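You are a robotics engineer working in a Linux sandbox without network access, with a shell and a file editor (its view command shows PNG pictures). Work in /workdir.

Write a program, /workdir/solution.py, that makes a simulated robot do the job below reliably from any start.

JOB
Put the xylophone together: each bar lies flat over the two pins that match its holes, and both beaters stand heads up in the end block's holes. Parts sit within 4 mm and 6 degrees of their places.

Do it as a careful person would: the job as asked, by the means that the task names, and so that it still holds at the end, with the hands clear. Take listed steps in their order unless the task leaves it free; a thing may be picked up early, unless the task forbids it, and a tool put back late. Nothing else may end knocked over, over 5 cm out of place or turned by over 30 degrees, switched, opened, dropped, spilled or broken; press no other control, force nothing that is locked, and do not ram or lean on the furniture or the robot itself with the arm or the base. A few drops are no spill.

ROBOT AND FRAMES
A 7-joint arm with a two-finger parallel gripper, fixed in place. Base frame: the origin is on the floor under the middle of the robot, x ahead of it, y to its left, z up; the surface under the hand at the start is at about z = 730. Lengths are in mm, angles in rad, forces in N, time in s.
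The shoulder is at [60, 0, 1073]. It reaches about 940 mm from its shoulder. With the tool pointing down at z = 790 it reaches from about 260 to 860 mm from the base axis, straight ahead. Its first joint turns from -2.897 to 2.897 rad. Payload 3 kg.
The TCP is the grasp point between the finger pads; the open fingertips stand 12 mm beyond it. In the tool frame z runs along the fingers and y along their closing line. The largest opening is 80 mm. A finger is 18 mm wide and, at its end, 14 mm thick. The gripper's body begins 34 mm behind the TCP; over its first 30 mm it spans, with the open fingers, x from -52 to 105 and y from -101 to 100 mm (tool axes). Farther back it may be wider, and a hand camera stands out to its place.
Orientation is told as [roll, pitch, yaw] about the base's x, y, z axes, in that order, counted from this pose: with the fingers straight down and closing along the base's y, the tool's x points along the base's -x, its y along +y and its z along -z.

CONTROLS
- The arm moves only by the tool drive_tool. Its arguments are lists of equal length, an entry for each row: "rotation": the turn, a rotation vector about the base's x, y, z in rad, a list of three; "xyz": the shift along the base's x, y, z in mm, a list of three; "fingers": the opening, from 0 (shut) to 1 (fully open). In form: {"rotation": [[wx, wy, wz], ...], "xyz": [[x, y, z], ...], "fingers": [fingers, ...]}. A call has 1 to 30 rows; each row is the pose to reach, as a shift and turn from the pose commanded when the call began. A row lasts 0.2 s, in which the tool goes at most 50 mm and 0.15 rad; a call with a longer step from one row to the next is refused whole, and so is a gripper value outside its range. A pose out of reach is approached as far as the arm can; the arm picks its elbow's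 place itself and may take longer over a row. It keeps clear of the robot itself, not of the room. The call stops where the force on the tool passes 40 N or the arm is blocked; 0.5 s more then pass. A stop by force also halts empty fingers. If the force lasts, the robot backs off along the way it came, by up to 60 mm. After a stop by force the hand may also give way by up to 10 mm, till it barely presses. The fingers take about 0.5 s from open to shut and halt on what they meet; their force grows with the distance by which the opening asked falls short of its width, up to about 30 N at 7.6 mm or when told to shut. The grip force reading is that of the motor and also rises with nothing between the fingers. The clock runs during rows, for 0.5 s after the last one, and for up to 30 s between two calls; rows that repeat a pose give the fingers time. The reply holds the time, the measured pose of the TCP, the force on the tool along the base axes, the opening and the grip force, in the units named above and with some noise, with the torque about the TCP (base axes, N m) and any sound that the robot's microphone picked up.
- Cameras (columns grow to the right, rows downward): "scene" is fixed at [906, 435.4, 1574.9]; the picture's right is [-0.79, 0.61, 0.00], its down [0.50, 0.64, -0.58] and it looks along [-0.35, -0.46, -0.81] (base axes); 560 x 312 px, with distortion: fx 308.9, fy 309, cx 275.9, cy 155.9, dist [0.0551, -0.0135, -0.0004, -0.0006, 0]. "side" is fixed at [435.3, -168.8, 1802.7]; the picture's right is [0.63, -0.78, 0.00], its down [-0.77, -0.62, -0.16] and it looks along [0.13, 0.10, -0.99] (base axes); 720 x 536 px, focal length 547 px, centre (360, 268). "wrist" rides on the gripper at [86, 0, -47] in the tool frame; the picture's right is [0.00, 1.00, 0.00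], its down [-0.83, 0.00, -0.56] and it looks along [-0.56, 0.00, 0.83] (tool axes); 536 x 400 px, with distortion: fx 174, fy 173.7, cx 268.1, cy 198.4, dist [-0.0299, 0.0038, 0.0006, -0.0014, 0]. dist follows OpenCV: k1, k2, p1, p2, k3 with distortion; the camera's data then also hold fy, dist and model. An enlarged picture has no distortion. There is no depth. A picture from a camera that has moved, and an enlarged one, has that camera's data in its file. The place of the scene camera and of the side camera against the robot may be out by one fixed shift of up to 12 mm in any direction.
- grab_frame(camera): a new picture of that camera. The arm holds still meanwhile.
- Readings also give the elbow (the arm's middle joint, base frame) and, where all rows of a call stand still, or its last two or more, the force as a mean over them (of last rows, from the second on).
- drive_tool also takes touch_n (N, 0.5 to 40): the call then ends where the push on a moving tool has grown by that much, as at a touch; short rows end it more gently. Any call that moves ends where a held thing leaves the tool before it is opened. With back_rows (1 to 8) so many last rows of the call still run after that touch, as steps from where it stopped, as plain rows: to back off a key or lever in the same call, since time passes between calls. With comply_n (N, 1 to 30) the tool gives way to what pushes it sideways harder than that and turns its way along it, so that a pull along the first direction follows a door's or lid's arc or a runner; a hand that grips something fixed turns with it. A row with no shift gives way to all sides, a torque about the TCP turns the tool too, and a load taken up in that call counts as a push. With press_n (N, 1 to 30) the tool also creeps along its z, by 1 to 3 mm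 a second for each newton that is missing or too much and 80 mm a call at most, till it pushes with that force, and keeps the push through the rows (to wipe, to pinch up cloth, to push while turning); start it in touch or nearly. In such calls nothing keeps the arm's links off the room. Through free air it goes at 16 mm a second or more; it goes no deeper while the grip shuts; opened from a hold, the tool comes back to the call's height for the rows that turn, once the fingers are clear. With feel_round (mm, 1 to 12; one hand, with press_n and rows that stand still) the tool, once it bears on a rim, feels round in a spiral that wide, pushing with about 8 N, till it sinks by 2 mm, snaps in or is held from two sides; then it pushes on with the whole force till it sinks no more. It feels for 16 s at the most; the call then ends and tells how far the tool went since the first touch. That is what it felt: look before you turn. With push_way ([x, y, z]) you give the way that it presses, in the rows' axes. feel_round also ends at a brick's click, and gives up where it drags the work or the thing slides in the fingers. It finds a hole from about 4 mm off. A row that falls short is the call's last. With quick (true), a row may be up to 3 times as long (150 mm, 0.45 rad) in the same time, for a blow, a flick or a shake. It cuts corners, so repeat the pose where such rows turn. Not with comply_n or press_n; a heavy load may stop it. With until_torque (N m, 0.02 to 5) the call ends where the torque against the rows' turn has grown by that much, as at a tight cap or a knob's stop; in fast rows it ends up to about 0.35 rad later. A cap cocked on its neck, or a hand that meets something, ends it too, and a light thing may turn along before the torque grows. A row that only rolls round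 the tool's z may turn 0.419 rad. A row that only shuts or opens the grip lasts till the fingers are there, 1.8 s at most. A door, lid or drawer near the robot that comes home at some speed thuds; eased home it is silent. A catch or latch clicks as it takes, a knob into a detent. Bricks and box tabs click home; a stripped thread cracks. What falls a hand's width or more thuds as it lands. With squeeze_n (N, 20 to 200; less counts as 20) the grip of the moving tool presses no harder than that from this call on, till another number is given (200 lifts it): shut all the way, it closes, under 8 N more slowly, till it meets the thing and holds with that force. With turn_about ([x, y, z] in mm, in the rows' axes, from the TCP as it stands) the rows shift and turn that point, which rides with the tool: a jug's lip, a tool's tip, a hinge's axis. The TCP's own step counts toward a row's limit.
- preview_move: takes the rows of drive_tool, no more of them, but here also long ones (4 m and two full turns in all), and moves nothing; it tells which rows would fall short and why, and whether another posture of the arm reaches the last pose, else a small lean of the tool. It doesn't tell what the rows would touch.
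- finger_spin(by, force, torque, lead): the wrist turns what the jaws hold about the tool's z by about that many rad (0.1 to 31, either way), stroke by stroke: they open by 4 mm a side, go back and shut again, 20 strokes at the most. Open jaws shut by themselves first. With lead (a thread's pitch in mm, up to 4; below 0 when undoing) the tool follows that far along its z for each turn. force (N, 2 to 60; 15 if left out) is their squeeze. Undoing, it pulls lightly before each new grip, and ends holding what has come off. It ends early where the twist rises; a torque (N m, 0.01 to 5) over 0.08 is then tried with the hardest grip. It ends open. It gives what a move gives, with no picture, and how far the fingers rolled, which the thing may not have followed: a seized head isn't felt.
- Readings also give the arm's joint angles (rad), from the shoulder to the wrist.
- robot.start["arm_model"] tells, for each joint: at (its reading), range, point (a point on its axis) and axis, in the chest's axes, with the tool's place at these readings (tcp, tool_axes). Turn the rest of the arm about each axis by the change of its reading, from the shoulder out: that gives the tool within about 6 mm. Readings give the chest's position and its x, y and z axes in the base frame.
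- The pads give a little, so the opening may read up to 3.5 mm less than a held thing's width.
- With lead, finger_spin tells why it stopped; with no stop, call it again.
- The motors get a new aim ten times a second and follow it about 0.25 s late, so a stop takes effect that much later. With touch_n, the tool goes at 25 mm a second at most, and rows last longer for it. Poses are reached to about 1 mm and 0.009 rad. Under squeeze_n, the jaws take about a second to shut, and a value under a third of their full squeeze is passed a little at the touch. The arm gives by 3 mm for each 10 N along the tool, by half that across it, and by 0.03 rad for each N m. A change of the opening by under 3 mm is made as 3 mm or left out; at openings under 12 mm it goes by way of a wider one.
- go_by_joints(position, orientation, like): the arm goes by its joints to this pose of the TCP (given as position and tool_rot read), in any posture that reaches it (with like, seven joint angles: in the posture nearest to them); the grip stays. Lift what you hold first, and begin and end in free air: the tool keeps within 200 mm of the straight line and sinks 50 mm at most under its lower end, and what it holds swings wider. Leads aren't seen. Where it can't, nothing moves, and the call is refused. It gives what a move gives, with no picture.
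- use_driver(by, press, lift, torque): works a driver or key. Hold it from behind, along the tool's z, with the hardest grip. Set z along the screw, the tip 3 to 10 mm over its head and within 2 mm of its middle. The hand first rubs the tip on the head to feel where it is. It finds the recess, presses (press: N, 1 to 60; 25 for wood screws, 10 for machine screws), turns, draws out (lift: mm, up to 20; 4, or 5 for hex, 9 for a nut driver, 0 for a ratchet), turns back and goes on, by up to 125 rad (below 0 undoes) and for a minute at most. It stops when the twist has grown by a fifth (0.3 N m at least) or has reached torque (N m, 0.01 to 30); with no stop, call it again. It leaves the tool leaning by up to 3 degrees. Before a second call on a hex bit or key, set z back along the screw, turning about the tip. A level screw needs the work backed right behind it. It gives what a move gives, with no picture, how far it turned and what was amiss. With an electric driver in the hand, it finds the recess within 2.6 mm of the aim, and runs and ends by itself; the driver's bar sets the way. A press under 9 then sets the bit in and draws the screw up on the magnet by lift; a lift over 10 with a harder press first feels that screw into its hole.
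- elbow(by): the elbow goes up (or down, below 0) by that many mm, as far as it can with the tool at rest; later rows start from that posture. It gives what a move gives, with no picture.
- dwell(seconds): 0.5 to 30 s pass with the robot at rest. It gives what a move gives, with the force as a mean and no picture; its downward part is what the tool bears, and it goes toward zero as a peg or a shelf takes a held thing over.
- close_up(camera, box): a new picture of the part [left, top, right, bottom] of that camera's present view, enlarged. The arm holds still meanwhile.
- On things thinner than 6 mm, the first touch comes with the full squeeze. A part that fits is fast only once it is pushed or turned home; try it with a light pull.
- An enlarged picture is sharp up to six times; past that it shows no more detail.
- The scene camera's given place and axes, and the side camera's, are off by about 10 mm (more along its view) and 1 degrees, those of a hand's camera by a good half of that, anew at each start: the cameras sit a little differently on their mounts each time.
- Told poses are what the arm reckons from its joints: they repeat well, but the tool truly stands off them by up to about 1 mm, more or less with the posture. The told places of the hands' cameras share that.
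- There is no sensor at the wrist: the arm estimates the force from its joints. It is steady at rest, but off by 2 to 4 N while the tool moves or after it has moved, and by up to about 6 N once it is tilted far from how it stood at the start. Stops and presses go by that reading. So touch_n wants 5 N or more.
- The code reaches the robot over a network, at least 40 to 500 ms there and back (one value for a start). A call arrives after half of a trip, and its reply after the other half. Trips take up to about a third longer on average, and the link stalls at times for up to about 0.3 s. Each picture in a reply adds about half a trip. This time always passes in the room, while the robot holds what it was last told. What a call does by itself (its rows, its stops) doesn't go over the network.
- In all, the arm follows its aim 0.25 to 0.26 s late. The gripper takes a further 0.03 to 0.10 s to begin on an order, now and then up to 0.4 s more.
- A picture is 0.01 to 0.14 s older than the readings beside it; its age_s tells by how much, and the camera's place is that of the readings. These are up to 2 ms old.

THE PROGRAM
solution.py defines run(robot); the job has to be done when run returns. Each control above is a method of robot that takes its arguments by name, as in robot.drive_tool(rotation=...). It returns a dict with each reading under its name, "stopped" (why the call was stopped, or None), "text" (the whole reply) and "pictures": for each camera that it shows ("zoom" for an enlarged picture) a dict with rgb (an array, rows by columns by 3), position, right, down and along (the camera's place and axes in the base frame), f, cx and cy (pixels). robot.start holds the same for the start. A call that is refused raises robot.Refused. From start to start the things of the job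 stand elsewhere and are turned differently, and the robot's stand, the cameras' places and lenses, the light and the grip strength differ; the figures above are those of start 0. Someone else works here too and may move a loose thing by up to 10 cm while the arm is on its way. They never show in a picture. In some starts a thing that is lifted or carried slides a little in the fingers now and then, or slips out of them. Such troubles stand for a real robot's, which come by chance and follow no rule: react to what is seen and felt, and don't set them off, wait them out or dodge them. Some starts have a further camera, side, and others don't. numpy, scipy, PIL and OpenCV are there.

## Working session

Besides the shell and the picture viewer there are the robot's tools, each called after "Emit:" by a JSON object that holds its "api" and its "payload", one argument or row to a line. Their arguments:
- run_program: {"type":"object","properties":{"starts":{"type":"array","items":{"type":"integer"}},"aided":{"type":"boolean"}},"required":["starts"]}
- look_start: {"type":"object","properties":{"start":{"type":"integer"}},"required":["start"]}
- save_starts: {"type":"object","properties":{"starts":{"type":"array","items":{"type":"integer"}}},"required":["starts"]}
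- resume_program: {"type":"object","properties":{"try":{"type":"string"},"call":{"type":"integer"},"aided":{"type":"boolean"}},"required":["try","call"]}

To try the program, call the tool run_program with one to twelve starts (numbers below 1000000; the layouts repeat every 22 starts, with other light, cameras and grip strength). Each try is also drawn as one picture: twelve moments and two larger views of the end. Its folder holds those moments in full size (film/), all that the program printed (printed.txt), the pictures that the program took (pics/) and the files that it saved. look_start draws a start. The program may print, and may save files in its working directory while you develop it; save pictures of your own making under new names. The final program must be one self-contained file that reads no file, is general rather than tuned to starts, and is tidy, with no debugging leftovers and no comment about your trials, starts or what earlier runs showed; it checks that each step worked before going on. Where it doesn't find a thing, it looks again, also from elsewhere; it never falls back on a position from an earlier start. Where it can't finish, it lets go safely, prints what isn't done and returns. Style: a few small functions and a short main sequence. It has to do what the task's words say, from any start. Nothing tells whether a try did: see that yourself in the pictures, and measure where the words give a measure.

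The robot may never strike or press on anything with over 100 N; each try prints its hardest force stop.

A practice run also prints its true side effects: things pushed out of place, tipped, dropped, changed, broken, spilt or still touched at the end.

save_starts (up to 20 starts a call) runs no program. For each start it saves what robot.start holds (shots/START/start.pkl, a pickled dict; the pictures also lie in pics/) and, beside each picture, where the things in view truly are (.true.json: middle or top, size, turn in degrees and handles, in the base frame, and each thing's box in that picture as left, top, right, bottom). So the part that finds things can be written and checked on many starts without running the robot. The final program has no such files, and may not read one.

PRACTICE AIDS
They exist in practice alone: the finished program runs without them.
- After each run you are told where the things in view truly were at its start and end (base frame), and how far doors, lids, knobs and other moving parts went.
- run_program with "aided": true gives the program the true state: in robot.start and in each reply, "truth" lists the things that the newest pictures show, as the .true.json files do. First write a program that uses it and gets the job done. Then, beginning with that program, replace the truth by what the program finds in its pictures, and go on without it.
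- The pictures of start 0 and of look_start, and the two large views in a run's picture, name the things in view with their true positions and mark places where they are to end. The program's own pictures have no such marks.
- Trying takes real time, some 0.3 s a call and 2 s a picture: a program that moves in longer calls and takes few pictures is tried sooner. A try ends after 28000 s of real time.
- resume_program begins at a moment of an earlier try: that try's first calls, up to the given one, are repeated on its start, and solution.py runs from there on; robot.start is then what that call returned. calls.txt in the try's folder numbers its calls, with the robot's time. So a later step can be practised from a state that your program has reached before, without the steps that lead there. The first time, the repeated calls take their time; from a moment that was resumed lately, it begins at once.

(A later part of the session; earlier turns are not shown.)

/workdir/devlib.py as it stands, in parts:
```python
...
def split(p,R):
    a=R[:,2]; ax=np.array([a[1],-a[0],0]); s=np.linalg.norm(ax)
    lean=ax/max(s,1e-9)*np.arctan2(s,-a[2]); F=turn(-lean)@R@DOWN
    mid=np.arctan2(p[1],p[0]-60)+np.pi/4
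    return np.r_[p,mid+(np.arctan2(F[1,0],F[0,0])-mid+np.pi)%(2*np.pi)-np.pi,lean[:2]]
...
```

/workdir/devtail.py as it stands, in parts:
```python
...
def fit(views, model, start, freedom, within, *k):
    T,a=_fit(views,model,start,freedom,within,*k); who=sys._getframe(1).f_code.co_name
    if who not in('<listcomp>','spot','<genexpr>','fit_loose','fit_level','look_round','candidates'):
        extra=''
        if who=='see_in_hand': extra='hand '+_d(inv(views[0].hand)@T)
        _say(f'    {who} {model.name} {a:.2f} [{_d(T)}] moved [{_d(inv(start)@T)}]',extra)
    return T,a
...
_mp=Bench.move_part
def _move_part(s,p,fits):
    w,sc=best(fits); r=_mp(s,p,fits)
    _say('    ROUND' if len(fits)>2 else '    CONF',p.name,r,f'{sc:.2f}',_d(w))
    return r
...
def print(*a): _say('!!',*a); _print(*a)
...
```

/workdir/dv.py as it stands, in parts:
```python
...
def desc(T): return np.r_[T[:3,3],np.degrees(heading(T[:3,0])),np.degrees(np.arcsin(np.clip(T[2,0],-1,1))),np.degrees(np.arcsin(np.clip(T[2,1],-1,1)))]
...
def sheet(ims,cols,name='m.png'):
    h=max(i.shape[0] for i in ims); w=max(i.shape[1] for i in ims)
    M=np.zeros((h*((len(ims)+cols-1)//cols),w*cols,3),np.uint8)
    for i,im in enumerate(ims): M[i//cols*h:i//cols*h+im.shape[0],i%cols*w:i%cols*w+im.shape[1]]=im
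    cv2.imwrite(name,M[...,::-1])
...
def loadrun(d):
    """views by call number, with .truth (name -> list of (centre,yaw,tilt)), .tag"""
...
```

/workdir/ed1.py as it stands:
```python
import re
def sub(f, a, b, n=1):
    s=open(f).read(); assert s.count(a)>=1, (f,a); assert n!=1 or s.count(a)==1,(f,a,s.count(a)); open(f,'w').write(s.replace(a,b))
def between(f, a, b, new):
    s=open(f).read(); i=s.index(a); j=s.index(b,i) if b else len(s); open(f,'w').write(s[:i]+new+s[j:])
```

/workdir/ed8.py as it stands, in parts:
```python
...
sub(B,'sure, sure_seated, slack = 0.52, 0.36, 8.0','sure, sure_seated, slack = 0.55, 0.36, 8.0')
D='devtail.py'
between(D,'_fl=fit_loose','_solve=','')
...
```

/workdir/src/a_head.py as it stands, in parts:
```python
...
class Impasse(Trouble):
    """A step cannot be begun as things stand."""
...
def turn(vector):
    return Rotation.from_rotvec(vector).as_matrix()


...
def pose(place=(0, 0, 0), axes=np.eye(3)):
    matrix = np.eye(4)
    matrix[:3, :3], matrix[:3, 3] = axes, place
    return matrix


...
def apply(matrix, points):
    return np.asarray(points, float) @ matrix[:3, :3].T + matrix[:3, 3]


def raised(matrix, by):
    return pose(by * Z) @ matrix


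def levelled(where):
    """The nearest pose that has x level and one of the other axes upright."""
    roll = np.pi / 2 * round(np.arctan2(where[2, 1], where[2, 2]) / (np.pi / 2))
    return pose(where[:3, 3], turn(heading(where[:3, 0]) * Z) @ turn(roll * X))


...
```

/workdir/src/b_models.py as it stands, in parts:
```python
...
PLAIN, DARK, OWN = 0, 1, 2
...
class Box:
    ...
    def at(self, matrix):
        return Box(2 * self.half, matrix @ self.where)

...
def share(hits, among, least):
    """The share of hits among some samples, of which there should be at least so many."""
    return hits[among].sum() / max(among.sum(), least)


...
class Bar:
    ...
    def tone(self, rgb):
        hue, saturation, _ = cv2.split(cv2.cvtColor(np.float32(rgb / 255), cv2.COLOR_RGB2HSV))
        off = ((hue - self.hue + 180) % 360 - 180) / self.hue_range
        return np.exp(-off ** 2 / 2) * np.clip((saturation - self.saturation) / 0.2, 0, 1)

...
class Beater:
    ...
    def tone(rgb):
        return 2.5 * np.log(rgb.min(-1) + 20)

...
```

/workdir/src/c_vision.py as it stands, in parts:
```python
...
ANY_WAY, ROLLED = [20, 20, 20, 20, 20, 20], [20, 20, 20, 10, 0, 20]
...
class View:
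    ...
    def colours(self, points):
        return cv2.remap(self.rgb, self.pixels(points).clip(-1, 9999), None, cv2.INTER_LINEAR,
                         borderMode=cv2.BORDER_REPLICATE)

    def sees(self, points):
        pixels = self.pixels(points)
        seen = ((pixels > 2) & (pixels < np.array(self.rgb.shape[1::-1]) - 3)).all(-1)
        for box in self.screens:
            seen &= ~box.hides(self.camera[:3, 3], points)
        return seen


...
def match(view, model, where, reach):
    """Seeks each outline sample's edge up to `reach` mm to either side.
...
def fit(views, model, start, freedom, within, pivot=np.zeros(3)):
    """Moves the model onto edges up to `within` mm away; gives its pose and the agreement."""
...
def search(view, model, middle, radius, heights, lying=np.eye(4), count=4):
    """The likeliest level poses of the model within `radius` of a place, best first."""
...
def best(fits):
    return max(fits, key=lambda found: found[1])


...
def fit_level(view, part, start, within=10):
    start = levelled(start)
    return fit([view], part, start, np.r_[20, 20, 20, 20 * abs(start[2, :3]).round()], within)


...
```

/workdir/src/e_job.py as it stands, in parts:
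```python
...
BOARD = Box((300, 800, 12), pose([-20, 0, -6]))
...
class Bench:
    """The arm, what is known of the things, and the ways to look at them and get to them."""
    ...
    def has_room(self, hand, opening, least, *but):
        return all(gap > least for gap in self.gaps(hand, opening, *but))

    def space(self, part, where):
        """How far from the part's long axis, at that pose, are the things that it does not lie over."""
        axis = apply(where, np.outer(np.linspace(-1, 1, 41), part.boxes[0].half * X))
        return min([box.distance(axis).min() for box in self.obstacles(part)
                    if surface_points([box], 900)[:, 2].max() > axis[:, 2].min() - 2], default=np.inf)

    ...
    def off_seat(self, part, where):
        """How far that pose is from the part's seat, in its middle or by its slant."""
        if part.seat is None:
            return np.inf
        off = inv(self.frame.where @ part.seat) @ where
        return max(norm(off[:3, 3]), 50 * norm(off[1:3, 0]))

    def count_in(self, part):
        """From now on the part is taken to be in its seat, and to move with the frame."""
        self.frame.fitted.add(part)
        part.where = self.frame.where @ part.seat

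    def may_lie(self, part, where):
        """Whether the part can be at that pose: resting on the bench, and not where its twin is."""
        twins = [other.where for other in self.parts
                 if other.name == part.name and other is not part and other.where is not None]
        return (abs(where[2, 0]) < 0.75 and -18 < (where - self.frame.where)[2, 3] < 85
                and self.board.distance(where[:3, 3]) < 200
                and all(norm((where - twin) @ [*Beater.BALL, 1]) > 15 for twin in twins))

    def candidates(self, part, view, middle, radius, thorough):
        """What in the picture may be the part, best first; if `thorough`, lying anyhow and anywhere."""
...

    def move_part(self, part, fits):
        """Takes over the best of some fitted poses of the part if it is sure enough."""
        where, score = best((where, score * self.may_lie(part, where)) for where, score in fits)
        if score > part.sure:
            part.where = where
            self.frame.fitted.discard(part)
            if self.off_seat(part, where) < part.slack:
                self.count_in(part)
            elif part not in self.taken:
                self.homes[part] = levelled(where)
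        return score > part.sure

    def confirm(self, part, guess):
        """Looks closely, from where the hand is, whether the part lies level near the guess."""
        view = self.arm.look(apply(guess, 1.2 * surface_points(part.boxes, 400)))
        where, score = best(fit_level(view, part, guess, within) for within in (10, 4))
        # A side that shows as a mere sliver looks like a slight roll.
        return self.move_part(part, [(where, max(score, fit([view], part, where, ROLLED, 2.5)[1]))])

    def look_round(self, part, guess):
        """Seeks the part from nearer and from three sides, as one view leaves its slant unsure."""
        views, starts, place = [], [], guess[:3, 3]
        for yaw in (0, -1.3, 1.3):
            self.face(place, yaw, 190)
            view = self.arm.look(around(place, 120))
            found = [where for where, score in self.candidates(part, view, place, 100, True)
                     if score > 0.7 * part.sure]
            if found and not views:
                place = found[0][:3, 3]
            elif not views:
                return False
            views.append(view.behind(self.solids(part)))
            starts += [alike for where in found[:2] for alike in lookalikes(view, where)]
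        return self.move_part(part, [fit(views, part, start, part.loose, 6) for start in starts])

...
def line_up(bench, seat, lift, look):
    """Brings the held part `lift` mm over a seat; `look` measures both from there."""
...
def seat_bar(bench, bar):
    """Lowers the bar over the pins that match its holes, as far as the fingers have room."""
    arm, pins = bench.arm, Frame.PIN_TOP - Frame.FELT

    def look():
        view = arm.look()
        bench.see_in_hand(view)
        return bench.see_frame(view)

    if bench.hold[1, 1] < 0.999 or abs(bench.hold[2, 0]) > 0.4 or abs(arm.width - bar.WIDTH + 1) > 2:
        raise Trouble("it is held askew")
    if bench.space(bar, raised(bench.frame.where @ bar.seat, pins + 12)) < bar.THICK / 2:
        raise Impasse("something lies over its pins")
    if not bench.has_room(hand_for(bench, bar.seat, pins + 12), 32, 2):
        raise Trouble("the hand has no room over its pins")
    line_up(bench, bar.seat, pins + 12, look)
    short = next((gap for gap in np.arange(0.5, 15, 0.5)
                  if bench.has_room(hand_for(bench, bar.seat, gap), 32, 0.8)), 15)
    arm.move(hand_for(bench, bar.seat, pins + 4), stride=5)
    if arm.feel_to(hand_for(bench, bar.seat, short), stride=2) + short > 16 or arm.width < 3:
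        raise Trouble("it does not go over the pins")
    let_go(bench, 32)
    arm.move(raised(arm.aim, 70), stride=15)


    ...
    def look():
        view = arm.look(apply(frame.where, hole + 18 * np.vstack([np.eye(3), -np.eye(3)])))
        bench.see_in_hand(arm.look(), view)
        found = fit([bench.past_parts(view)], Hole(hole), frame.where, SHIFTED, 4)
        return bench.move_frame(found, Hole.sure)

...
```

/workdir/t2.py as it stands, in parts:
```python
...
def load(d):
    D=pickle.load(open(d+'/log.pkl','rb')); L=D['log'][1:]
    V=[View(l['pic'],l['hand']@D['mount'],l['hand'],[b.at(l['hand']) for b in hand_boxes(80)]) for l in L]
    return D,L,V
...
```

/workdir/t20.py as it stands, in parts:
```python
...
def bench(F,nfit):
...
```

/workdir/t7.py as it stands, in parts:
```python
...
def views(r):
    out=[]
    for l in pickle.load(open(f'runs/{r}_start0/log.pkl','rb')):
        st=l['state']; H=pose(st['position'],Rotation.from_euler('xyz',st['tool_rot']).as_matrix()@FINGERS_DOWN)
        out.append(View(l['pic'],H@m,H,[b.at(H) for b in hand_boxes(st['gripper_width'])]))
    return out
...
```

Emit:
{"api": "run_program", "payload": {
  "starts": [50,2034,1007]
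}}

```text
start 50: the program ran to its end; ended at 518 s after 235 calls; force stops 0; side effects: none; picture: runs/032_start50/film.png
truly, at the start (base frame, mm): red xylophone bar middle [270.0, 645.0, 755.0], turned -45.0 degrees; orange xylophone bar middle [733.0, 274.0, 755.0], turned -45.0 degrees; yellow xylophone bar middle [362.0, 737.0, 755.0], turned -45.0 degrees; green xylophone bar middle [641.0, 182.0, 755.0], turned -45.0 degrees; teal xylophone bar middle [779.0, 320.0, 755.0], turned -45.0 degrees; blue xylophone bar middle [224.0, 599.0, 755.0], turned -45.0 degrees; purple xylophone bar middle [687.0, 228.0, 755.0], turned -45.0 degrees; pink xylophone bar middle [316.0, 691.0, 755.0], turned -45.0 degrees; xylophone beater middle [415.0, 776.0, 762.0], turned 45.0 degrees; xylophone beater middle [818.0, 374.0, 762.0], turned -135.0 degrees; xylophone frame middle [535.0, 493.0, 774.0], turned -45.0 degrees; plywood board middle [521.0, 479.0, 746.0], turned -45.0 degrees
truly, at the end (base frame, mm): red xylophone bar middle [438.0, 590.0, 788.0], turned -135.0 degrees; orange xylophone bar middle [465.0, 564.0, 788.0], turned -135.0 degrees; yellow xylophone bar middle [490.0, 538.0, 788.0], turned -135.0 degrees; green xylophone bar middle [517.0, 512.0, 788.0], turned 44.0 degrees; teal xylophone bar middle [542.0, 486.0, 788.0], turned 45.0 degrees; blue xylophone bar middle [569.0, 459.0, 788.0], turned -135.0 degrees; purple xylophone bar middle [595.0, 433.0, 788.0], turned 45.0 degrees; pink xylophone bar middle [621.0, 408.0, 788.0], turned -135.0 degrees; xylophone beater middle [627.0, 362.0, 830.0], turned -51.0 degrees; xylophone beater middle [667.0, 403.0, 830.0], turned 67.0 degrees; xylophone frame middle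 [535.0, 493.0, 774.0], turned -45.0 degrees; plywood board middle [521.0, 479.0, 746.0], turned -45.0 degrees; red t-shirt middle [945.0, 497.0, 761.0], its own corners (two of the hem, then the upper outer ends) [[949.0, 460.0, 731.0], [909.0, 510.0, 731.0], [866.0, 542.0, 731.0], [999.0, 496.0, 731.0]], the middle of its top edge [938.0, 521.0, 788.0], 20% lying open
truly, parts that move: top right linen drawer slides from 0 (shut) to 304 (open) mm: 0 at the start, 0 to 0 on the way, 0 at the end
orange bar: stopped in row 14: the held thing left the tool; the commanded pose is now the measured one
the xylophone is together

start 2034: the program ran to its end; ended at 401 s after 213 calls; force stops 0; side effects: none; picture: runs/032_start2034/film.png
truly, at the start (base frame, mm): red xylophone bar middle [597.0, 315.0, 755.0], turned -90.0 degrees; orange xylophone bar middle [662.0, -275.0, 755.0], turned -90.0 degrees; yellow xylophone bar middle [727.0, 315.0, 755.0], turned -90.0 degrees; green xylophone bar middle [532.0, -275.0, 755.0], turned -90.0 degrees; teal xylophone bar middle [727.0, -275.0, 755.0], turned -90.0 degrees; blue xylophone bar middle [532.0, 315.0, 755.0], turned -90.0 degrees; purple xylophone bar middle [597.0, -275.0, 755.0], turned -90.0 degrees; pink xylophone bar middle [662.0, 315.0, 755.0], turned -90.0 degrees; xylophone beater middle [793.0, 305.0, 762.0], turned 0.0 degrees; xylophone beater middle [793.0, -265.0, 762.0], turned 180.0 degrees
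truly, at the end (base frame, mm): red xylophone bar middle [677.0, 157.0, 788.0], turned 180.0 degrees; orange xylophone bar middle [678.0, 119.0, 788.0], turned 0.0 degrees; yellow xylophone bar middle [678.0, 82.0, 788.0], turned 180.0 degrees; green xylophone bar middle [677.0, 46.0, 788.0], turned 0.0 degrees; teal xylophone bar middle [676.0, 9.0, 788.0], turned 0.0 degrees; blue xylophone bar middle [676.0, -28.0, 788.0], turned -180.0 degrees; purple xylophone bar middle [677.0, -65.0, 788.0], turned 0.0 degrees; pink xylophone bar middle [677.0, -101.0, 788.0], turned -180.0 degrees; xylophone beater middle [651.0, -136.0, 830.0], turned -106.0 degrees; xylophone beater middle [704.0, -138.0, 830.0], turned 41.0 degrees; xylophone frame middle [677.0, 20.0, 774.0], turned -90.0 degrees; plywood board middle [657.0, 20.0, 746.0], turned -90.0 degrees
truly, parts that move: top right linen drawer slides from 0 (shut) to 304 (open) mm: 0 at the start, 0 to 0 on the way, 0 at the end
the xylophone is together

start 1007: the program ran to its end; ended at 4927 s after 1738 calls; force stops 0; side effects: none; picture: runs/032_start1007/film.png
truly, at the start (base frame, mm): red xylophone bar middle [597.0, 265.0, 755.0], turned -90.0 degrees; orange xylophone bar middle [662.0, -325.0, 755.0], turned -90.0 degrees; yellow xylophone bar middle [727.0, 265.0, 755.0], turned -90.0 degrees; green xylophone bar middle [532.0, -325.0, 755.0], turned -90.0 degrees; teal xylophone bar middle [727.0, -325.0, 755.0], turned -90.0 degrees; blue xylophone bar middle [532.0, 265.0, 755.0], turned -90.0 degrees; purple xylophone bar middle [597.0, -325.0, 755.0], turned -90.0 degrees; pink xylophone bar middle [662.0, 265.0, 755.0], turned -90.0 degrees; xylophone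 beater middle [793.0, 255.0, 762.0], turned 0.0 degrees; xylophone beater middle [793.0, -315.0, 762.0], turned 180.0 degrees; xylophone frame middle [677.0, -30.0, 774.0], turned -90.0 degrees; plywood board middle [657.0, -30.0, 746.0], turned -90.0 degrees
truly, at the end (base frame, mm): red xylophone bar middle [678.0, 107.0, 788.0], turned 180.0 degrees; orange xylophone bar middle [677.0, 69.0, 788.0], turned 0.0 degrees; yellow xylophone bar middle [678.0, 33.0, 788.0], turned -180.0 degrees; green xylophone bar middle [678.0, -3.0, 788.0], turned 0.0 degrees; teal xylophone bar middle [677.0, -40.0, 788.0], turned 0.0 degrees; blue xylophone bar middle [677.0, -78.0, 788.0], turned -180.0 degrees; purple xylophone bar middle [532.0, 265.0, 755.0], turned 90.0 degrees; pink xylophone bar middle [533.0, -327.0, 755.0], turned 90.0 degrees; xylophone beater middle [705.0, -188.0, 830.0], turned -112.0 degrees; xylophone beater middle [649.0, -188.0, 830.0], turned 38.0 degrees; xylophone frame middle [677.0, -30.0, 774.0], turned -90.0 degrees; plywood board middle [657.0, -30.0, 746.0], turned -90.0 degrees; red t-shirt middle [969.0, -317.0, 761.0], its own corners (two of the hem, then the upper outer ends) [[946.0, -346.0, 731.0], [954.0, -283.0, 731.0], [945.0, -230.0, 731.0], [1007.0, -356.0, 731.0]], the middle of its top edge [981.0, -296.0, 788.0], 20% lying open
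truly, parts that move: top right linen drawer slides from 0 (shut) to 304 (open) mm: 0 at the start, 0 to 0 on the way, 0 at the end
 it is not seen in the hand
purple bar: it is not seen in the hand
purple bar: stopped in row 6: the held thing left the tool; the commanded pose is now the measured one
pink bar: there is no room to take it
purple bar: it is not seen in the hand
purple bar: it is not seen in the hand
purple bar: it is not seen in the hand
purple bar: it is not seen in the hand
purple bar: it is not seen in the hand
purple bar: it is not seen in the hand
purple bar: it is not seen in the hand
pink bar: the hand has no room over its pins
pink bar: the hand has no room over its pins
pink bar: the hand has no room over its pins
pink bar: the hand has no room over its pins
pink bar: the hand has no room over its pins
pink bar: the hand has no room over its pins
pink bar: the hand has no room over its pins
purple bar: the hand has no room over its pins
purple bar: the hand has no room over its pins
purple bar: the hand has no room over its pins
purple bar: the hand has no room over its pins
purple bar: the hand has no room over its pins
purple bar: stopped in row 5: the held thing left the tool; the commanded pose is now the measured one
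purple bar: the hand has no room over its pins
pink bar: the hand has no room over its pins
pink bar: the hand has no room over its pins
pink bar: the hand has no room over its pins
pink bar: the hand has no room over its pins
pink bar: the hand has no room over its pins
pink bar: the hand has no room over its pins
pink bar: the hand has no room over its pins
purple bar: the hand has no room over its pins
purple bar: the hand has no room over its pins
purple bar: the hand has no room over its pins
purple bar: the hand has no room over its pins
purple bar: the hand has no room over its pins
purple bar: the hand has no room over its pins
purple bar: the hand has no room over its pins
pink bar: the hand has no room over its pins
pink bar: the hand has no room over its pins
pink bar: the hand has no room over its pins
pink bar: the hand has no room over its pins
pink bar: the hand has no room over its pins
pink bar: the hand has no room over its pins
pink bar: the hand has no room over its pins
purple bar: the hand has no room over its pins
purple bar: the hand has no room over its pins
purple bar: the hand has no room over its pins
purple bar: the hand has no room over its pins
purple bar: the hand has no room over its pins
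purple bar: the hand has no room over its pins
purple bar: the hand has no room over its pins
not done: pink bar, purple bar
```

```bash
cd /workdir && grep -E 'MOUNT|FRAME' runs/032_start1007/trace.txt | cut -c1-110; grep -E '!!|CONF|ROUND|see_in_hand|see_in_seat' runs/032_start1007/trace.txt | sed 's/ moved.*hand/ hand/; s/ moved.*//' | cut -c1-120 | awk '!/see_in_hand/ || p!=$2 {print} {p=(/see_in_hand/)?$2:""}' | head -50; cat > t30.py <<'E'
from dv import *
V,tags,m,F=loadrun('runs/032_start1007')
ks=[k for k,t in tags.items() if t.startswith('survey')][:1]+[k for k,t in tags.items() if t.startswith('confirm<hover')][:1]+[k for k,t in tags.items() if 'line_up' in t][:1]+[k for k,t in tags.items() if 'line_up' in t][12:13]; print([(k,tags[k]) for k in ks])
sheet([np.uint8(V[k].raw) for k in ks],2)
E
python t30.py
```

```text
    MOUNT [90.23, 6.71, -45.55] [-0.47975, -0.47791, 1.51459]
    FRAME 677.5 -30.6 741.5 -0.0 0.0 0.0 [0.81, 0.79, 0.87, 0.92, 0.93, 0.89, 0.8, 0.82]
    CONF pink bar True 0.90 663.1 265.1 755.0 90.0 0.0 0.0
    CONF blue bar True 0.88 532.3 264.9 755.9 90.0 0.0 0.0
    CONF yellow bar True 1.00 728.0 265.0 755.9 90.0 0.0 0.0
    CONF orange bar False 0.41 797.2 383.6 821.0 0.0 0.0 0.0
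    CONF red bar True 1.00 597.6 264.8 756.2 90.0 0.0 0.0
    CONF beater False 0.41 798.0 259.1 750.4 84.4 0.0 0.0
    CONF beater False 0.40 794.7 258.7 752.3 83.1 0.0 0.0
    CONF teal bar True 0.98 727.4 -325.0 755.2 89.9 0.0 0.0
    CONF green bar True 1.00 531.7 -324.8 755.9 89.9 0.0 0.0
    CONF orange bar True 0.97 662.1 -324.8 755.5 89.9 0.0 0.0
    CONF beater True 0.77 792.1 -315.2 762.9 -90.2 0.0 0.0
    CONF beater False 0.26 802.1 -452.9 759.6 96.2 0.0 0.0
    ROUND beater True 0.86 793.3 255.1 762.4 90.0 0.3 -0.0
    ROUND purple bar True 0.80 597.3 -325.7 755.8 89.9 0.1 -1.7
    CONF pink bar True 0.84 662.0 265.4 755.9 90.0 0.0 0.0
    see_in_hand pink bar 0.46 [676.6 -152.0 824.2 0.0 0.1 -0.0] hand 0.3 -0.0 8.9 180.0 -0.0 0.0
!! pink bar: it is not seen in the hand
    ROUND pink bar True 0.88 597.8 -328.1 754.0 88.4 -5.1 -1.7
    see_in_hand pink bar 0.92 [671.5 -151.7 825.8 0.4 -3.5 0.0] hand 5.7 0.5 7.1 179.4 3.5 -0.0
!! pink bar: it does not go over the pins
    ROUND pink bar True 0.73 661.8 270.7 770.6 90.1 1.0 6.1
    see_in_hand pink bar 0.86 [673.1 -151.9 824.4 0.0 0.2 -0.0] hand 5.0 0.6 8.9 179.9 -0.1 0.0
!! pink bar: it does not go over the pins
    ROUND pink bar True 0.71 658.8 269.9 769.1 88.4 0.8 0.6
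    see_in_hand pink bar 0.88 [673.4 -151.7 824.0 0.4 0.9 -0.1] hand 4.6 0.4 9.1 179.5 -0.9 0.0
!! pink bar: it does not go over the pins
    ROUND pink bar True 0.70 662.4 271.0 769.5 90.6 0.9 3.6
    see_in_hand pink bar 0.86 [672.1 -151.1 824.4 0.5 0.4 -0.1] hand 5.2 0.5 8.6 179.6 -0.5 0.0
!! pink bar: it does not go over the pins
    ROUND pink bar True 0.72 662.4 271.1 769.6 90.2 1.1 2.3
    see_in_hand pink bar 0.86 [672.1 -151.6 825.5 -0.0 0.4 -0.2] hand 5.4 0.5 7.9 -180.0 -0.2 -0.0
!! pink bar: it does not go over the pins
    ROUND pink bar True 0.71 663.2 270.5 769.7 89.1 0.2 0.3
    see_in_hand pink bar 0.86 [672.7 -151.8 824.9 0.4 1.0 0.1] hand 5.1 0.4 8.7 179.8 -1.2 0.0
!! pink bar: it does not go over the pins
    CONF blue bar True 1.00 532.1 265.0 755.7 90.0 0.0 0.0
    see_in_hand blue bar 0.92 [677.9 -77.6 824.3 0.1 0.3 -0.2] hand -0.3 0.1 9.0 -180.0 -0.2 -0.0
274 look see_in_seat<check<fit_part 445
    see_in_seat blue bar 0.94 [677.2 -77.9 788.5 0.1 0.4 0.3]
    CONF green bar True 0.99 532.0 -326.1 755.5 90.0 0.0 0.0
    see_in_hand green bar 1.00 [678.5 -3.8 824.7 0.0 0.4 0.2] hand -0.2 0.0 8.4 -179.9 -0.1 -0.0
287 look see_in_seat<check<fit_part 399
    see_in_seat green bar 0.95 [678.2 -3.9 788.7 0.1 0.2 0.1]
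    CONF orange bar True 0.97 661.9 -325.9 756.1 90.0 0.0 0.0
    see_in_hand orange bar 0.99 [678.8 70.2 824.2 -0.1 -0.3 0.2] hand -0.5 0.1 9.4 -180.0 0.2 0.0
300 look see_in_seat<check<fit_part 361
    see_in_seat orange bar 0.96 [677.9 68.8 789.1 -0.1 0.1 -1.2]
    CONF purple bar False 0.00 597.3 -325.7 755.8 89.9 0.0 0.0
!! purple bar: it is not where it was
    ROUND purple bar True 0.78 662.9 267.5 769.0 89.5 -1.0 1.3
[(23, 'survey<get_bearings<_run'), (72, 'confirm<hover_over<pick_up'), (78, 'line_up<seat_bar<fit_part'), (252, 'line_up<seat_bar<fit_part')]
```

View /workdir/m.png

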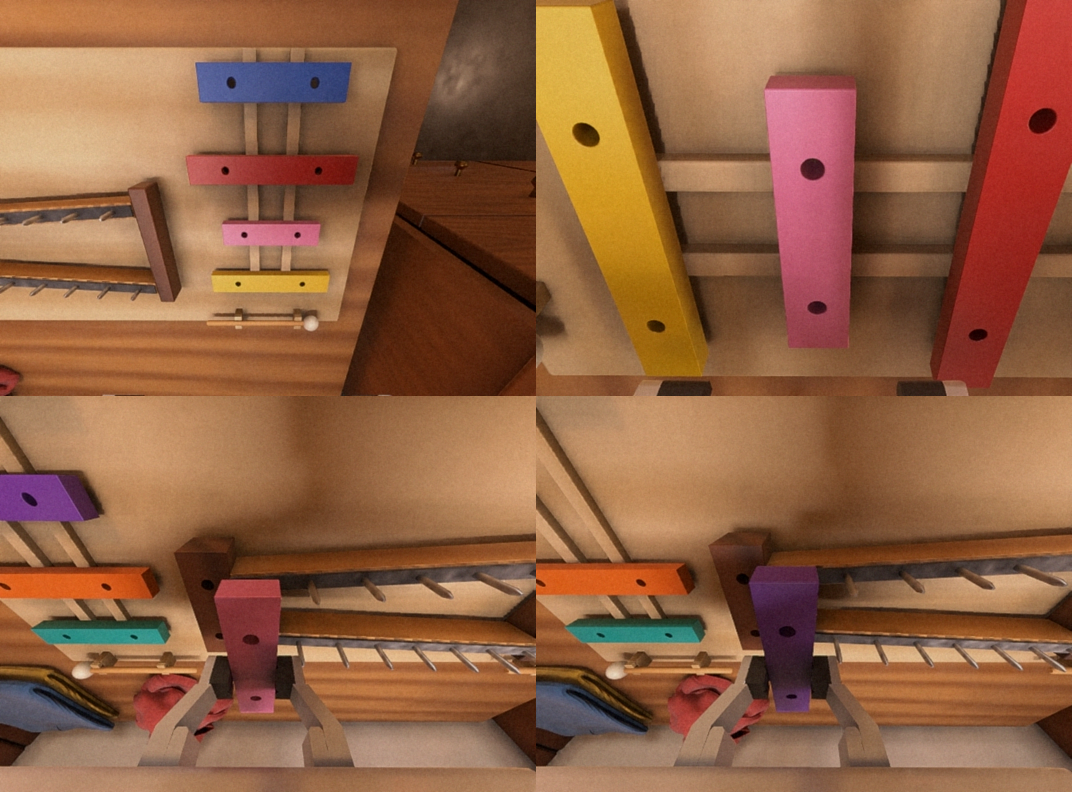

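```bash
cd /workdir && cat > t31.py <<'E'
from dv import *
from multiprocessing import Pool
spots=dict(blue=(-145,295),red=(-80,295),pink=(-15,295),yellow=(50,295),green=(-145,-295),purple=(-80,-295),orange=(-15,-295),teal=(50,-295))
def col(v,p,W):
    pts=apply(W,[[x,y,p.THICK/2*np.sign(W[2,2])] for x in np.linspace(-.45,.45,21)*p.length for y in(-8,8)]); pts=pts[v.sees(pts)]
    return np.median(v.colours(pts[None])[0],0) if len(pts)>5 else None
def one(d):
    V,tags,m,F=loadrun(d); tr=open(d+'/trace.txt').read(); out=[]
    if F is None: return d,None,[]
    P={p.name:p for p in BARL}
    pts=apply(F,[[x,y,0] for x in(-130,-110,-90,90,110) for y in range(-150,151,30)])
    cal=[k for k,t in tags.items() if t.startswith('calibrate')]
    board=np.median(np.vstack([V[k].colours(pts[V[k].sees(pts)][None])[0] for k in cal if V[k].sees(pts).sum()>0]),0)
    ks=[k for k,t in tags.items() if t.startswith('survey<get_b')][:2]
    for k,s in zip(ks,(1,-1)):
        for p in BARL:
            if spots[p.name[:-4]][1]*s>0: out.append(('survey',p.name,col(V[k],p,F@pose([*spots[p.name[:-4]],13.6],turn(np.pi/2*Z)))))
    k=None; seen=set()
    for l in tr.split('\n'):
        mm=re.match(r'(\d+) look',l)
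        if mm: k=int(mm[1])
        mm=re.match(r' +(see_in_hand|see_in_seat) (\w+ bar) (\S+) \[(\S+) (\S+) (\S+) (\S+) (\S+)',l)
        if mm and (mm[1],mm[2]) not in seen and (float(mm[3])>.6 or '1007' in d):
            seen.add((mm[1],mm[2])); g=list(map(float,mm.groups()[3:])); out.append((mm[1],mm[2],col(V[k],P[mm[2]],pose(g[:3],turn(np.radians(g[3])*Z)))))
    return d[5:],board,[o for o in out if o[2] is not None]
if __name__=='__main__':
    ds={}
    for d in sorted(glob.glob('runs/0[123]*')):
        if d[5:8] in('013','021','022','023','025','026','032') and glob.glob(d+'/log.pkl'): ds[d[9:]]=d
    with Pool(2) as P: R=[r for r in P.map(one,list(ds.values())) if r[1] is not None]
    pickle.dump(R,open('cols.pkl','wb')); print(len(R))
E
time OMP_NUM_THREADS=1 python t31.py; cat > t32.py <<'E'
from dv import *
R=pickle.load(open('cols.pkl','rb'))
def hs(c): h,s,v=cv2.cvtColor(np.float32(c/255)[None,None],cv2.COLOR_RGB2HSV)[0,0]; return h,s
B=np.array([b/b[1] for d,b,o in R]); ref=np.median(B,0); print('board r/g,b/g',ref,B.min(0),B.max(0),[ (d,b/b[1]) for d,b,o in R if '1007' in d])
for wb in (0,1):
  print('wb',wb)
  for p in BARL:
    s=p.name.ljust(11)+str(p.hue).ljust(4)
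    for kind in('survey','see_in_hand','see_in_seat'):
        v=np.array([hs(c*(ref/(b/b[1]) if wb else 1)) for d,b,o in R for k,n,c in o if k==kind and n==p.name]); h=(v[:,0]-p.hue+180)%360-180
        s+=f' | {kind[-4:]} h {h.min():4.0f} {np.median(h):4.0f} {h.max():4.0f} s {v[:,1].min():.2f}'
    print(s)
E
python t32.py
```

```text
26
board r/g,b/g [1.25 1.   0.81] [1.12 1.   0.7 ] [1.33 1.   0.85] [('032_start1007', array([1.32, 1.  , 0.7 ], dtype=float32))]
wb 0
pink bar   328  | rvey h  -12    5   18 s 0.35 | hand h    1   26   32 s 0.46 | seat h  -16   25   29 s 0.34
purple bar 274  | rvey h   -3   14   27 s 0.43 | hand h    0   32   40 s 0.41 | seat h   -8   20   42 s 0.39
blue bar   226  | rvey h   -0    2    4 s 0.48 | hand h   -3    4   16 s 0.37 | seat h   -3    1    4 s 0.46
teal bar   182  | rvey h  -10    2    6 s 0.50 | hand h  -30  -17   -6 s 0.37 | seat h  -23   -8    1 s 0.50
green bar  122  | rvey h  -21  -14    5 s 0.42 | hand h  -33  -20   -5 s 0.44 | seat h  -23   -6    8 s 0.40
yellow bar 44   | rvey h   -5   -2    6 s 0.59 | hand h  -13   -9   -3 s 0.72 | seat h  -11   -6    0 s 0.69
orange bar 19   | rvey h   -6   -4   -1 s 0.57 | hand h   -5   -3   -1 s 0.71 | seat h   -5   -2    1 s 0.68
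red bar    358  | rvey h   -1    2    5 s 0.62 | hand h    3    7    9 s 0.63 | seat h    1    2    6 s 0.60
wb 1
pink bar   328  | rvey h    0    4    9 s 0.40 | hand h    6   26   28 s 0.48 | seat h   -7   24   27 s 0.35
purple bar 274  | rvey h    4   13   18 s 0.45 | hand h   11   31   42 s 0.42 | seat h    4   20   39 s 0.43
blue bar   226  | rvey h   -0    2    4 s 0.53 | hand h   -2    4   15 s 0.36 | seat h   -2    1    4 s 0.49
teal bar   182  | rvey h    0    2    5 s 0.49 | hand h  -30  -17   -9 s 0.36 | seat h  -24   -4   -1 s 0.52
green bar  122  | rvey h  -19  -12   -6 s 0.42 | hand h  -32  -20  -12 s 0.45 | seat h  -22   -4   -2 s 0.41
yellow bar 44   | rvey h   -4   -2    8 s 0.60 | hand h  -13   -9   -6 s 0.74 | seat h  -10   -6   -4 s 0.68
orange bar 19   | rvey h   -5   -4   -3 s 0.59 | hand h   -5   -3   -1 s 0.74 | seat h   -5   -2   -0 s 0.68
red bar    358  | rvey h    1    1    2 s 0.64 | hand h    2    6    8 s 0.66 | seat h   -1    3    3 s 0.60
real	0m3.870s
user	0m4.185s
sys	0m0.967s
```

```bash
cd /workdir && cat > ed14.py <<'E'
from ed1 import sub, between
J='src/e_job.py'; B='src/b_models.py'; C='src/c_vision.py'
between(B,'BARS = [("pink"','\n\n\ndef corners','''BARS = [("pink", 109, 340, 17, 0.15), ("purple", 117, 291, 18, 0.25), ("blue", 125, 229, 13, 0.22),
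        ("teal", 133, 174, 16, 0.2), ("green", 141, 110, 20, 0.15), ("yellow", 149, 42, 6, 0.45),
        ("orange", 157, 16.5, 4.5, 0.5), ("red", 165, 2, 6, 0.4)]''')
between(B,'''        """The outline has to fit, the ends and holes in particular, and the colour too."""''','\n\n\nclass Beater','''        """The outline has to fit, the ends and holes in particular; a strange colour counts against it."""
        colour = min(1.5 * share(self.tone(colours[None])[0], rows[:, 9] == OWN, 1), 1) ** 0.12
        return colour * min(hits.mean(), 0.3 + share(hits, abs(rows[:, 3]) < 0.9, 12))''')
E
python ed14.py; cat > t33.py <<'E'
from dv import *
from multiprocessing import Pool
spots=dict(blue=(-145,295),red=(-80,295),pink=(-15,295),yellow=(50,295),green=(-145,-295),purple=(-80,-295),orange=(-15,-295),teal=(50,-295))
def conf(v,p,g):
    w,s=best(fit_level(v,p,g,r) for r in (10,4)); return w,max(s,fit([v],p,w,ROLLED,2.5)[1])
def one(d):
    V,tags,m,F=loadrun(d); tr=open(d+'/trace.txt').read(); out=[]
    P={p.name:p for p in BARL}; k=None; seen=set(); ks=[]
    for l in tr.split('\n'):
        mm=re.match(r'(\d+) look',l)
        if mm: k=int(mm[1]); ks.append(k)
        mm=re.match(r'(?:conf +loose| +CONF) (\w+ bar) (?:True )?(\d\.\d+) \[?(\S+) (\S+) (\S+) (\S+)',l)
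        if mm and float(mm[2])>.68:
            p=P[mm[1]]; W=F@pose([*spots[p.name[:-4]],13.6],turn(np.pi/2*Z)); g=np.array(list(map(float,mm.groups()[2:])))
            if norm(g[:3]-W[:3,3])<4 and (tags[k][:12],p.name) not in seen:
                seen.add((tags[k][:12],p.name)); v=V[k]; w,own=conf(v,p,W); i=BARL.index(p); riv=[]
                for o in BARL:
                    if o is not p and (abs(o.length-p.length)<17):
                        G=w.copy(); G[:3,3]=v.camera[:3,3]+(w-v.camera)[:3,3]*o.length/p.length
                        ww,s=best(conf(v,o,x) for x in (G,)); riv.append((s,o.name,ww[2,3]-W[2,3]))
                out.append((d[5:],k,'hover' if 'hover' in tags[k] else 'survey',p.name,own,max(riv)))
        mm=re.match(r' +(see_in_hand|see_in_seat) (\w+ bar) (\S+) \[(\S+) (\S+) (\S+) (\S+) (\S+) (\S+)\]',l)
        if mm and (mm[1],mm[2]) not in seen and (float(mm[3])>.6 or '1007' in d):
            seen.add((mm[1],mm[2])); g=list(map(float,mm.groups()[3:])); W=pose(g[:3],turn(np.radians(g[3])*Z)@turn(-np.radians(g[4])*Y)@turn(np.radians(g[5])*X))
            p=P[mm[2]]; out.append((d[5:],k,mm[1],p.name,fit([V[k]],p,W,p.gripped,2.5)[1],(float(mm[3]),'',0)))
    return out
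if __name__=='__main__':
    ds={}
    for d in sorted(glob.glob('runs/0[23]*')):
        if d[5:8] in('022','023','025','026','032'): ds[d[9:]]=d
    with Pool(2) as P: R=sum(P.map(one,list(ds.values())),[])
    pickle.dump(R,open('riv.pkl','wb'))
    for p in BARL:
        s=p.name.ljust(11)
        for kind in('survey','hover','see_in_hand','see_in_seat'):
            r=[x for x in R if x[2]==kind and x[3]==p.name]; own=np.array([x[4] for x in r]); rv=np.array([x[5][0] for x in r])
            s+=f' | {kind[-4:]} n{len(r)} {own.min():.2f} {np.median(own):.2f}'+(f' riv {rv.max():.2f} gap {(own-rv).min():.2f}' if kind[1]!='e' else '')
        print(s)
    for x in R:
        if x[2][1]!='e' and x[5][0]>.66: print(x[:4],round(x[4],2),round(x[5][0],2),x[5][1],round(x[5][2]))
E
time OMP_NUM_THREADS=1 python t33.py | head -40
```

```text
pink bar    | rvey n18 0.92 0.97 riv 0.86 gap 0.06 | over n18 1.00 1.00 riv 0.48 gap 0.52 | hand n18 0.94 0.96 | seat n17 0.95 0.95
purple bar  | rvey n17 0.76 0.93 riv 0.60 gap 0.30 | over n17 0.94 0.99 riv 0.61 gap 0.33 | hand n17 0.94 0.98 | seat n17 0.85 0.92
blue bar    | rvey n18 0.88 1.00 riv 0.52 gap 0.42 | over n18 0.94 0.99 riv 0.50 gap 0.50 | hand n17 0.93 0.98 | seat n18 0.93 0.95
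teal bar    | rvey n18 0.75 0.92 riv 0.61 gap 0.15 | over n16 0.94 0.97 riv 0.53 gap 0.43 | hand n17 0.90 0.98 | seat n18 0.88 0.94
green bar   | rvey n18 0.90 1.00 riv 0.37 gap 0.60 | over n18 0.97 1.00 riv 0.61 gap 0.39 | hand n18 0.94 1.00 | seat n18 0.94 0.96
yellow bar  | rvey n18 0.97 1.00 riv 0.43 gap 0.56 | over n18 0.95 0.99 riv 0.43 gap 0.57 | hand n18 0.91 0.96 | seat n18 0.90 0.95
orange bar  | rvey n18 0.80 0.97 riv 0.54 gap 0.40 | over n18 0.95 0.98 riv 0.49 gap 0.51 | hand n18 0.96 0.99 | seat n18 0.82 0.96
red bar     | rvey n18 0.91 0.98 riv 0.65 gap 0.31 | over n18 0.98 1.00 riv 0.60 gap 0.40 | hand n18 0.89 0.99 | seat n18 0.94 0.95
('022_start12', 24, 'survey', 'pink bar') 0.95 0.71 purple bar -20
('022_start6', 24, 'survey', 'pink bar') 0.92 0.86 purple bar -21
('025_start14', 24, 'survey', 'pink bar') 0.95 0.72 purple bar -20
('025_start16', 25, 'survey', 'pink bar') 1.0 0.7 purple bar -20
('023_start21', 24, 'survey', 'pink bar') 0.93 0.74 purple bar -20
('023_start7', 24, 'survey', 'pink bar') 0.97 0.72 purple bar -20
('026_start119', 25, 'survey', 'pink bar') 0.97 0.72 purple bar -20
('026_start39', 24, 'survey', 'pink bar') 0.98 0.71 purple bar -20
('026_start40', 24, 'survey', 'pink bar') 1.0 0.77 purple bar -20
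('026_start41', 24, 'survey', 'pink bar') 0.92 0.77 purple bar -20
('026_start73', 25, 'survey', 'pink bar') 0.98 0.69 purple bar -20
real	1m3.122s
user	2m2.074s
sys	0m0.549s
```

```bash
cd /workdir && cat > ed15.py <<'E'
from ed1 import sub, between
J='src/e_job.py'; B='src/b_models.py'; C='src/c_vision.py'
between(J,'    def move_part(','    def confirm(','''    def mistaken(self, part, views, where, score, freedom):
        """Whether the next longer or shorter bar fits better there; in shade their colours can be alike."""
        eye = views[0].camera[:3, 3]
        for other in self.bars if part in self.bars else []:
            if 0 < abs(other.length - part.length) < 10:
                scaled = pose(eye + (where[:3, 3] - eye) * other.length / part.length, where[:3, :3])
                if any(fit(views, other, start, freedom, 6)[1] > score for start in (where, scaled)):
                    return True
        return False

    def move_part(self, part, views, fits, freedom):
        """Takes over the best of some fitted poses of the part if it is sure enough."""
        where, score = best((where, score * self.may_lie(part, where)) for where, score in fits)
        if score < part.sure or self.mistaken(part, views, where, score, freedom):
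            return False
        part.where = where
        self.frame.fitted.discard(part)
        if self.off_seat(part, where) < part.slack:
            self.count_in(part)
        elif part not in self.taken:
            self.homes[part] = levelled(where)
        return True

''')
sub(J,'''        return self.move_part(part, [(where, max(score, fit([view], part, where, ROLLED, 2.5)[1]))])''','''        score = max(score, fit([view], part, where, ROLLED, 2.5)[1])
        return self.move_part(part, [view], [(where, score)], ROLLED)''')
sub(J,'''        return self.move_part(part, [fit(views, part, start, part.loose, 6) for start in starts])''','''        fits = [fit(views, part, start, part.loose, 6) for start in starts]
        return self.move_part(part, views, fits, part.loose)''')
between(J,'''    if bench.space(bar, raised(bench.frame.where @ bar.seat, pins + 12))''','''    line_up(bench, bar.seat''','''    over = raised(bench.frame.where @ bar.seat, pins + 12)
    if bench.space(bar, over) < bar.THICK / 2 or not bench.has_room(over @ inv(bench.hold), 32, 2):
        raise Impasse("there is no room over its pins")
''')
D='devtail.py'
sub(D,'def _move_part(s,p,fits):\n    w,sc=best(fits); r=_mp(s,p,fits)','def _move_part(s,p,v,fits,f):\n    w,sc=best(fits); r=_mp(s,p,v,fits,f)')
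sub(D,"'look_round','candidates')","'look_round','candidates','confirm')")
E
python ed15.py; cat > t34.py <<'E'
from dv import *
from multiprocessing import Pool
class R: start=pickle.load(open('shots/0/start.pkl','rb'))
def one(job):
    d,kind,ks,name,g=job; V,tags,m,F=loadrun(d); out=[]
    true=[p for p in BARL if p.name==name][0]
    for ask in BARL:
        if abs(ask.length-true.length)<10:
            b=Bench(R); b.frame.where=F; b.board=BOARD.at(F); p=[q for q in b.bars if q.name==ask.name][0]; it=iter(ks)
            b.face=lambda *a:None; b.arm.look=lambda *a:V[next(it)]
            G=pose(g[:3],turn(np.radians(g[3])*Z))
            if kind=='one':
                eye=V[ks[0]].camera[:3,3]; G[:3,3]=eye+(G[:3,3]-eye)*ask.length/true.length
            r=(b.confirm if kind=='one' else b.look_round)(p,G)
            out.append((d[5:],kind,ks[0],name,ask.name,r,None if not r else round(norm(p.where[:3,3]-g[:3]),1)))
    return out
if __name__=='__main__':
    jobs=[]
    for x in pickle.load(open('riv.pkl','rb')):
        if x[2]=='survey' and (x[3] in('pink bar','purple bar') or x[4]<.85):
            d='runs/'+x[0]; tr=open(d+'/trace.txt').read()
            mm=re.search(rf'^{x[1]} look.*\n(?:.*\n)*?(?:conf +loose| +CONF) {x[3]} (?:True )?\S+ \[?(\S+) (\S+) (\S+) (\S+)',tr,re.M); jobs.append((d,'one',[x[1]],x[3],np.array(list(map(float,mm.groups())))))
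    n=len(jobs); rng=np.random.default_rng(0); more=[]
    for d in sorted(glob.glob('runs/02[5-7]*')):
        ks=[]; seen=set()
        for l in open(d+'/trace.txt'):
            mm=re.match(r'(\d+) look look_round',l)
            if mm: ks.append(int(mm[1]))
            mm=re.match(r' +ROUND (\w+ bar) True \S+ (\S+) (\S+) (\S+) (\S+) \S+ (\S+)',l)
            if mm and (mm[1],abs(float(mm[6]))>45) not in seen and (mm[1] in('pink bar','purple bar') or rng.random()<.15):
                seen.add((mm[1],abs(float(mm[6]))>45)); more.append((d,'three',ks[-3:],mm[1],np.array(list(map(float,mm.groups()[1:5])))))
    V,tags,m,F=loadrun('runs/032_start1007'); ks=[k for k,t in tags.items() if t.startswith('look_round') and k>78][:3]
    jobs+=more+[('runs/032_start1007','three',ks,'purple bar',np.array([597,-325,755.5,90]))]; print(n,len(jobs)-n,flush=True)
    with Pool(2) as P: O=sum(P.map(one,jobs,1),[])
    for kind in('one','three'):
        own=[o for o in O if o[1]==kind and o[3]==o[4]]; riv=[o for o in O if o[1]==kind and o[3]!=o[4]]
        print(kind,'own ok',sum(o[5] for o in own),len(own),'wrong accepted',sum(o[5] for o in riv),len(riv))
    for o in O:
        if (o[3]==o[4])!=o[5] or o[5] and o[6]>2: print(o)
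E
time OMP_NUM_THREADS=1 timeout 570 python t34.py
```

```text
42 22
one own ok 42 42 wrong accepted 8 66
three own ok 20 22 wrong accepted 3 37
('022_start12', 'one', 24, 'pink bar', 'purple bar', True, np.float64(21.2))
('025_start14', 'one', 24, 'pink bar', 'purple bar', True, np.float64(20.0))
('023_start21', 'one', 24, 'pink bar', 'purple bar', True, np.float64(21.3))
('023_start7', 'one', 24, 'pink bar', 'purple bar', True, np.float64(21.2))
('026_start119', 'one', 25, 'pink bar', 'purple bar', True, np.float64(20.6))
('026_start39', 'one', 24, 'pink bar', 'purple bar', True, np.float64(21.2))
('026_start40', 'one', 24, 'pink bar', 'purple bar', True, np.float64(21.3))
('026_start41', 'one', 24, 'pink bar', 'purple bar', True, np.float64(21.3))
('027_start1', 'three', 191, 'purple bar', 'pink bar', True, np.float64(147.1))
('027_start4', 'three', 66, 'pink bar', 'pink bar', False, None)
('027_start4', 'three', 292, 'teal bar', 'green bar', True, np.float64(89.8))
('027_start6', 'three', 257, 'purple bar', 'pink bar', True, np.float64(115.6))
('032_start1007', 'three', 89, 'purple bar', 'purple bar', False, None)
real	6m36.013s
user	12m48.252s
sys	0m1.002s
```

```bash
cd /workdir && grep -E 'look_round|ROUND' runs/032_start1007/trace.txt | sed -n 9,16p | cut -c1-90; grep -E 'look_round|ROUND|TRUE pink' runs/027_start4/trace.txt | head -12 | cut -c1-90; cat > t35.py <<'E'
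from dv import *
import dv
class R: start=pickle.load(open('shots/0/start.pkl','rb'))
for d,k0,name,g in(('runs/027_start4',66,'pink bar',None),('runs/032_start1007',89,'purple bar',[597,-325,755.5,90])):
    V,tags,m,F=loadrun(d); ks=[k for k,t in tags.items() if t.startswith('look_round') and k>=k0][:3]
    if g is None: g=list(map(float,re.search(r'ROUND pink bar True \S+ (\S+) (\S+) (\S+) (\S+)',open(d+'/trace.txt').read()).groups()))
    b=Bench(R); b.frame.where=F; b.board=BOARD.at(F); p=[q for q in b.bars if q.name==name][0]; it=iter(ks)
    b.face=lambda *a:None; b.arm.look=lambda *a:V[next(it)]
    def mp(part,views,fits,fr): w,s=best(fits); print('best',desc(w),s,'mistaken',b.mistaken(part,views,w,s,fr))
    b.move_part=mp; G=pose(g[:3],turn(np.radians(g[3])*Z))
    for k in ks: print(k,[(desc(w).round(),round(s,2)) for w,s in b.candidates(p,V[k],G[:3,3],100,True)[:2]])
    b.look_round(p,G)
E
python t35.py | sed 's/array//g'
```

```text
    ROUND purple bar True 0.80 597.3 -325.7 755.8 89.9 0.1 -1.7
89 look look_round<<genexpr><see_part 249
93 look look_round<<genexpr><see_part 249
97 look look_round<<genexpr><see_part 249
102 look look_round<<genexpr><see_part 249
104 look look_round<<genexpr><see_part 255
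107 look look_round<<genexpr><see_part 252
    ROUND pink bar True 0.88 597.8 -328.1 754.0 88.4 -5.1 -1.7
       TRUE pink xylophone bar [662.0, 215.0, 755.0] -90.0 0
       TRUE pink xylophone bar [662.0, -25.0, 784.0] -146.0 69
56 look look_round<<genexpr><see_part 247
58 look look_round<<genexpr><see_part 247
62 look look_round<<genexpr><see_part 246
64 look look_round<<genexpr><see_part 246
66 look look_round<<genexpr><see_part 245
68 look look_round<<genexpr><see_part 258
71 look look_round<<genexpr><see_part 256
    ROUND pink bar True 0.95 661.9 -25.0 784.0 34.1 -33.5 -48.7
       TRUE pink xylophone bar [651.0, 216.0, 761.0] 71.0 90
90 look look_round<<genexpr><see_part 246
66 [(([662.,  71., 801.,  -1.,   1.,  84.]), 0.52), (([639., -40., 803.,  35., -32., -12.]), 0.47)]
68 [(([659., -25., 775.,  35., -31.,  58.]), 0.89), (([642., -28., 800.,  60.,  41.,  45.]), 0.62)]
71 [(([659., -14., 743.,  21.,   0.,  90.]), 0.58), (([671.,  49., 804.,   1.,  -1.,  53.]), 0.54)]
best [659.19 -26.86 772.39  34.06 -33.79  55.92] 0.5451127819548872 mistaken False
89 [(([ 530., -424.,  812.,  177.,    0.,    0.]), 0.0)]
93 [(([ 530., -424.,  812.,  177.,    0.,    0.]), 0.0)]
97 [(([ 530., -424.,  812.,  177.,    0.,    0.]), 0.0)]
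```

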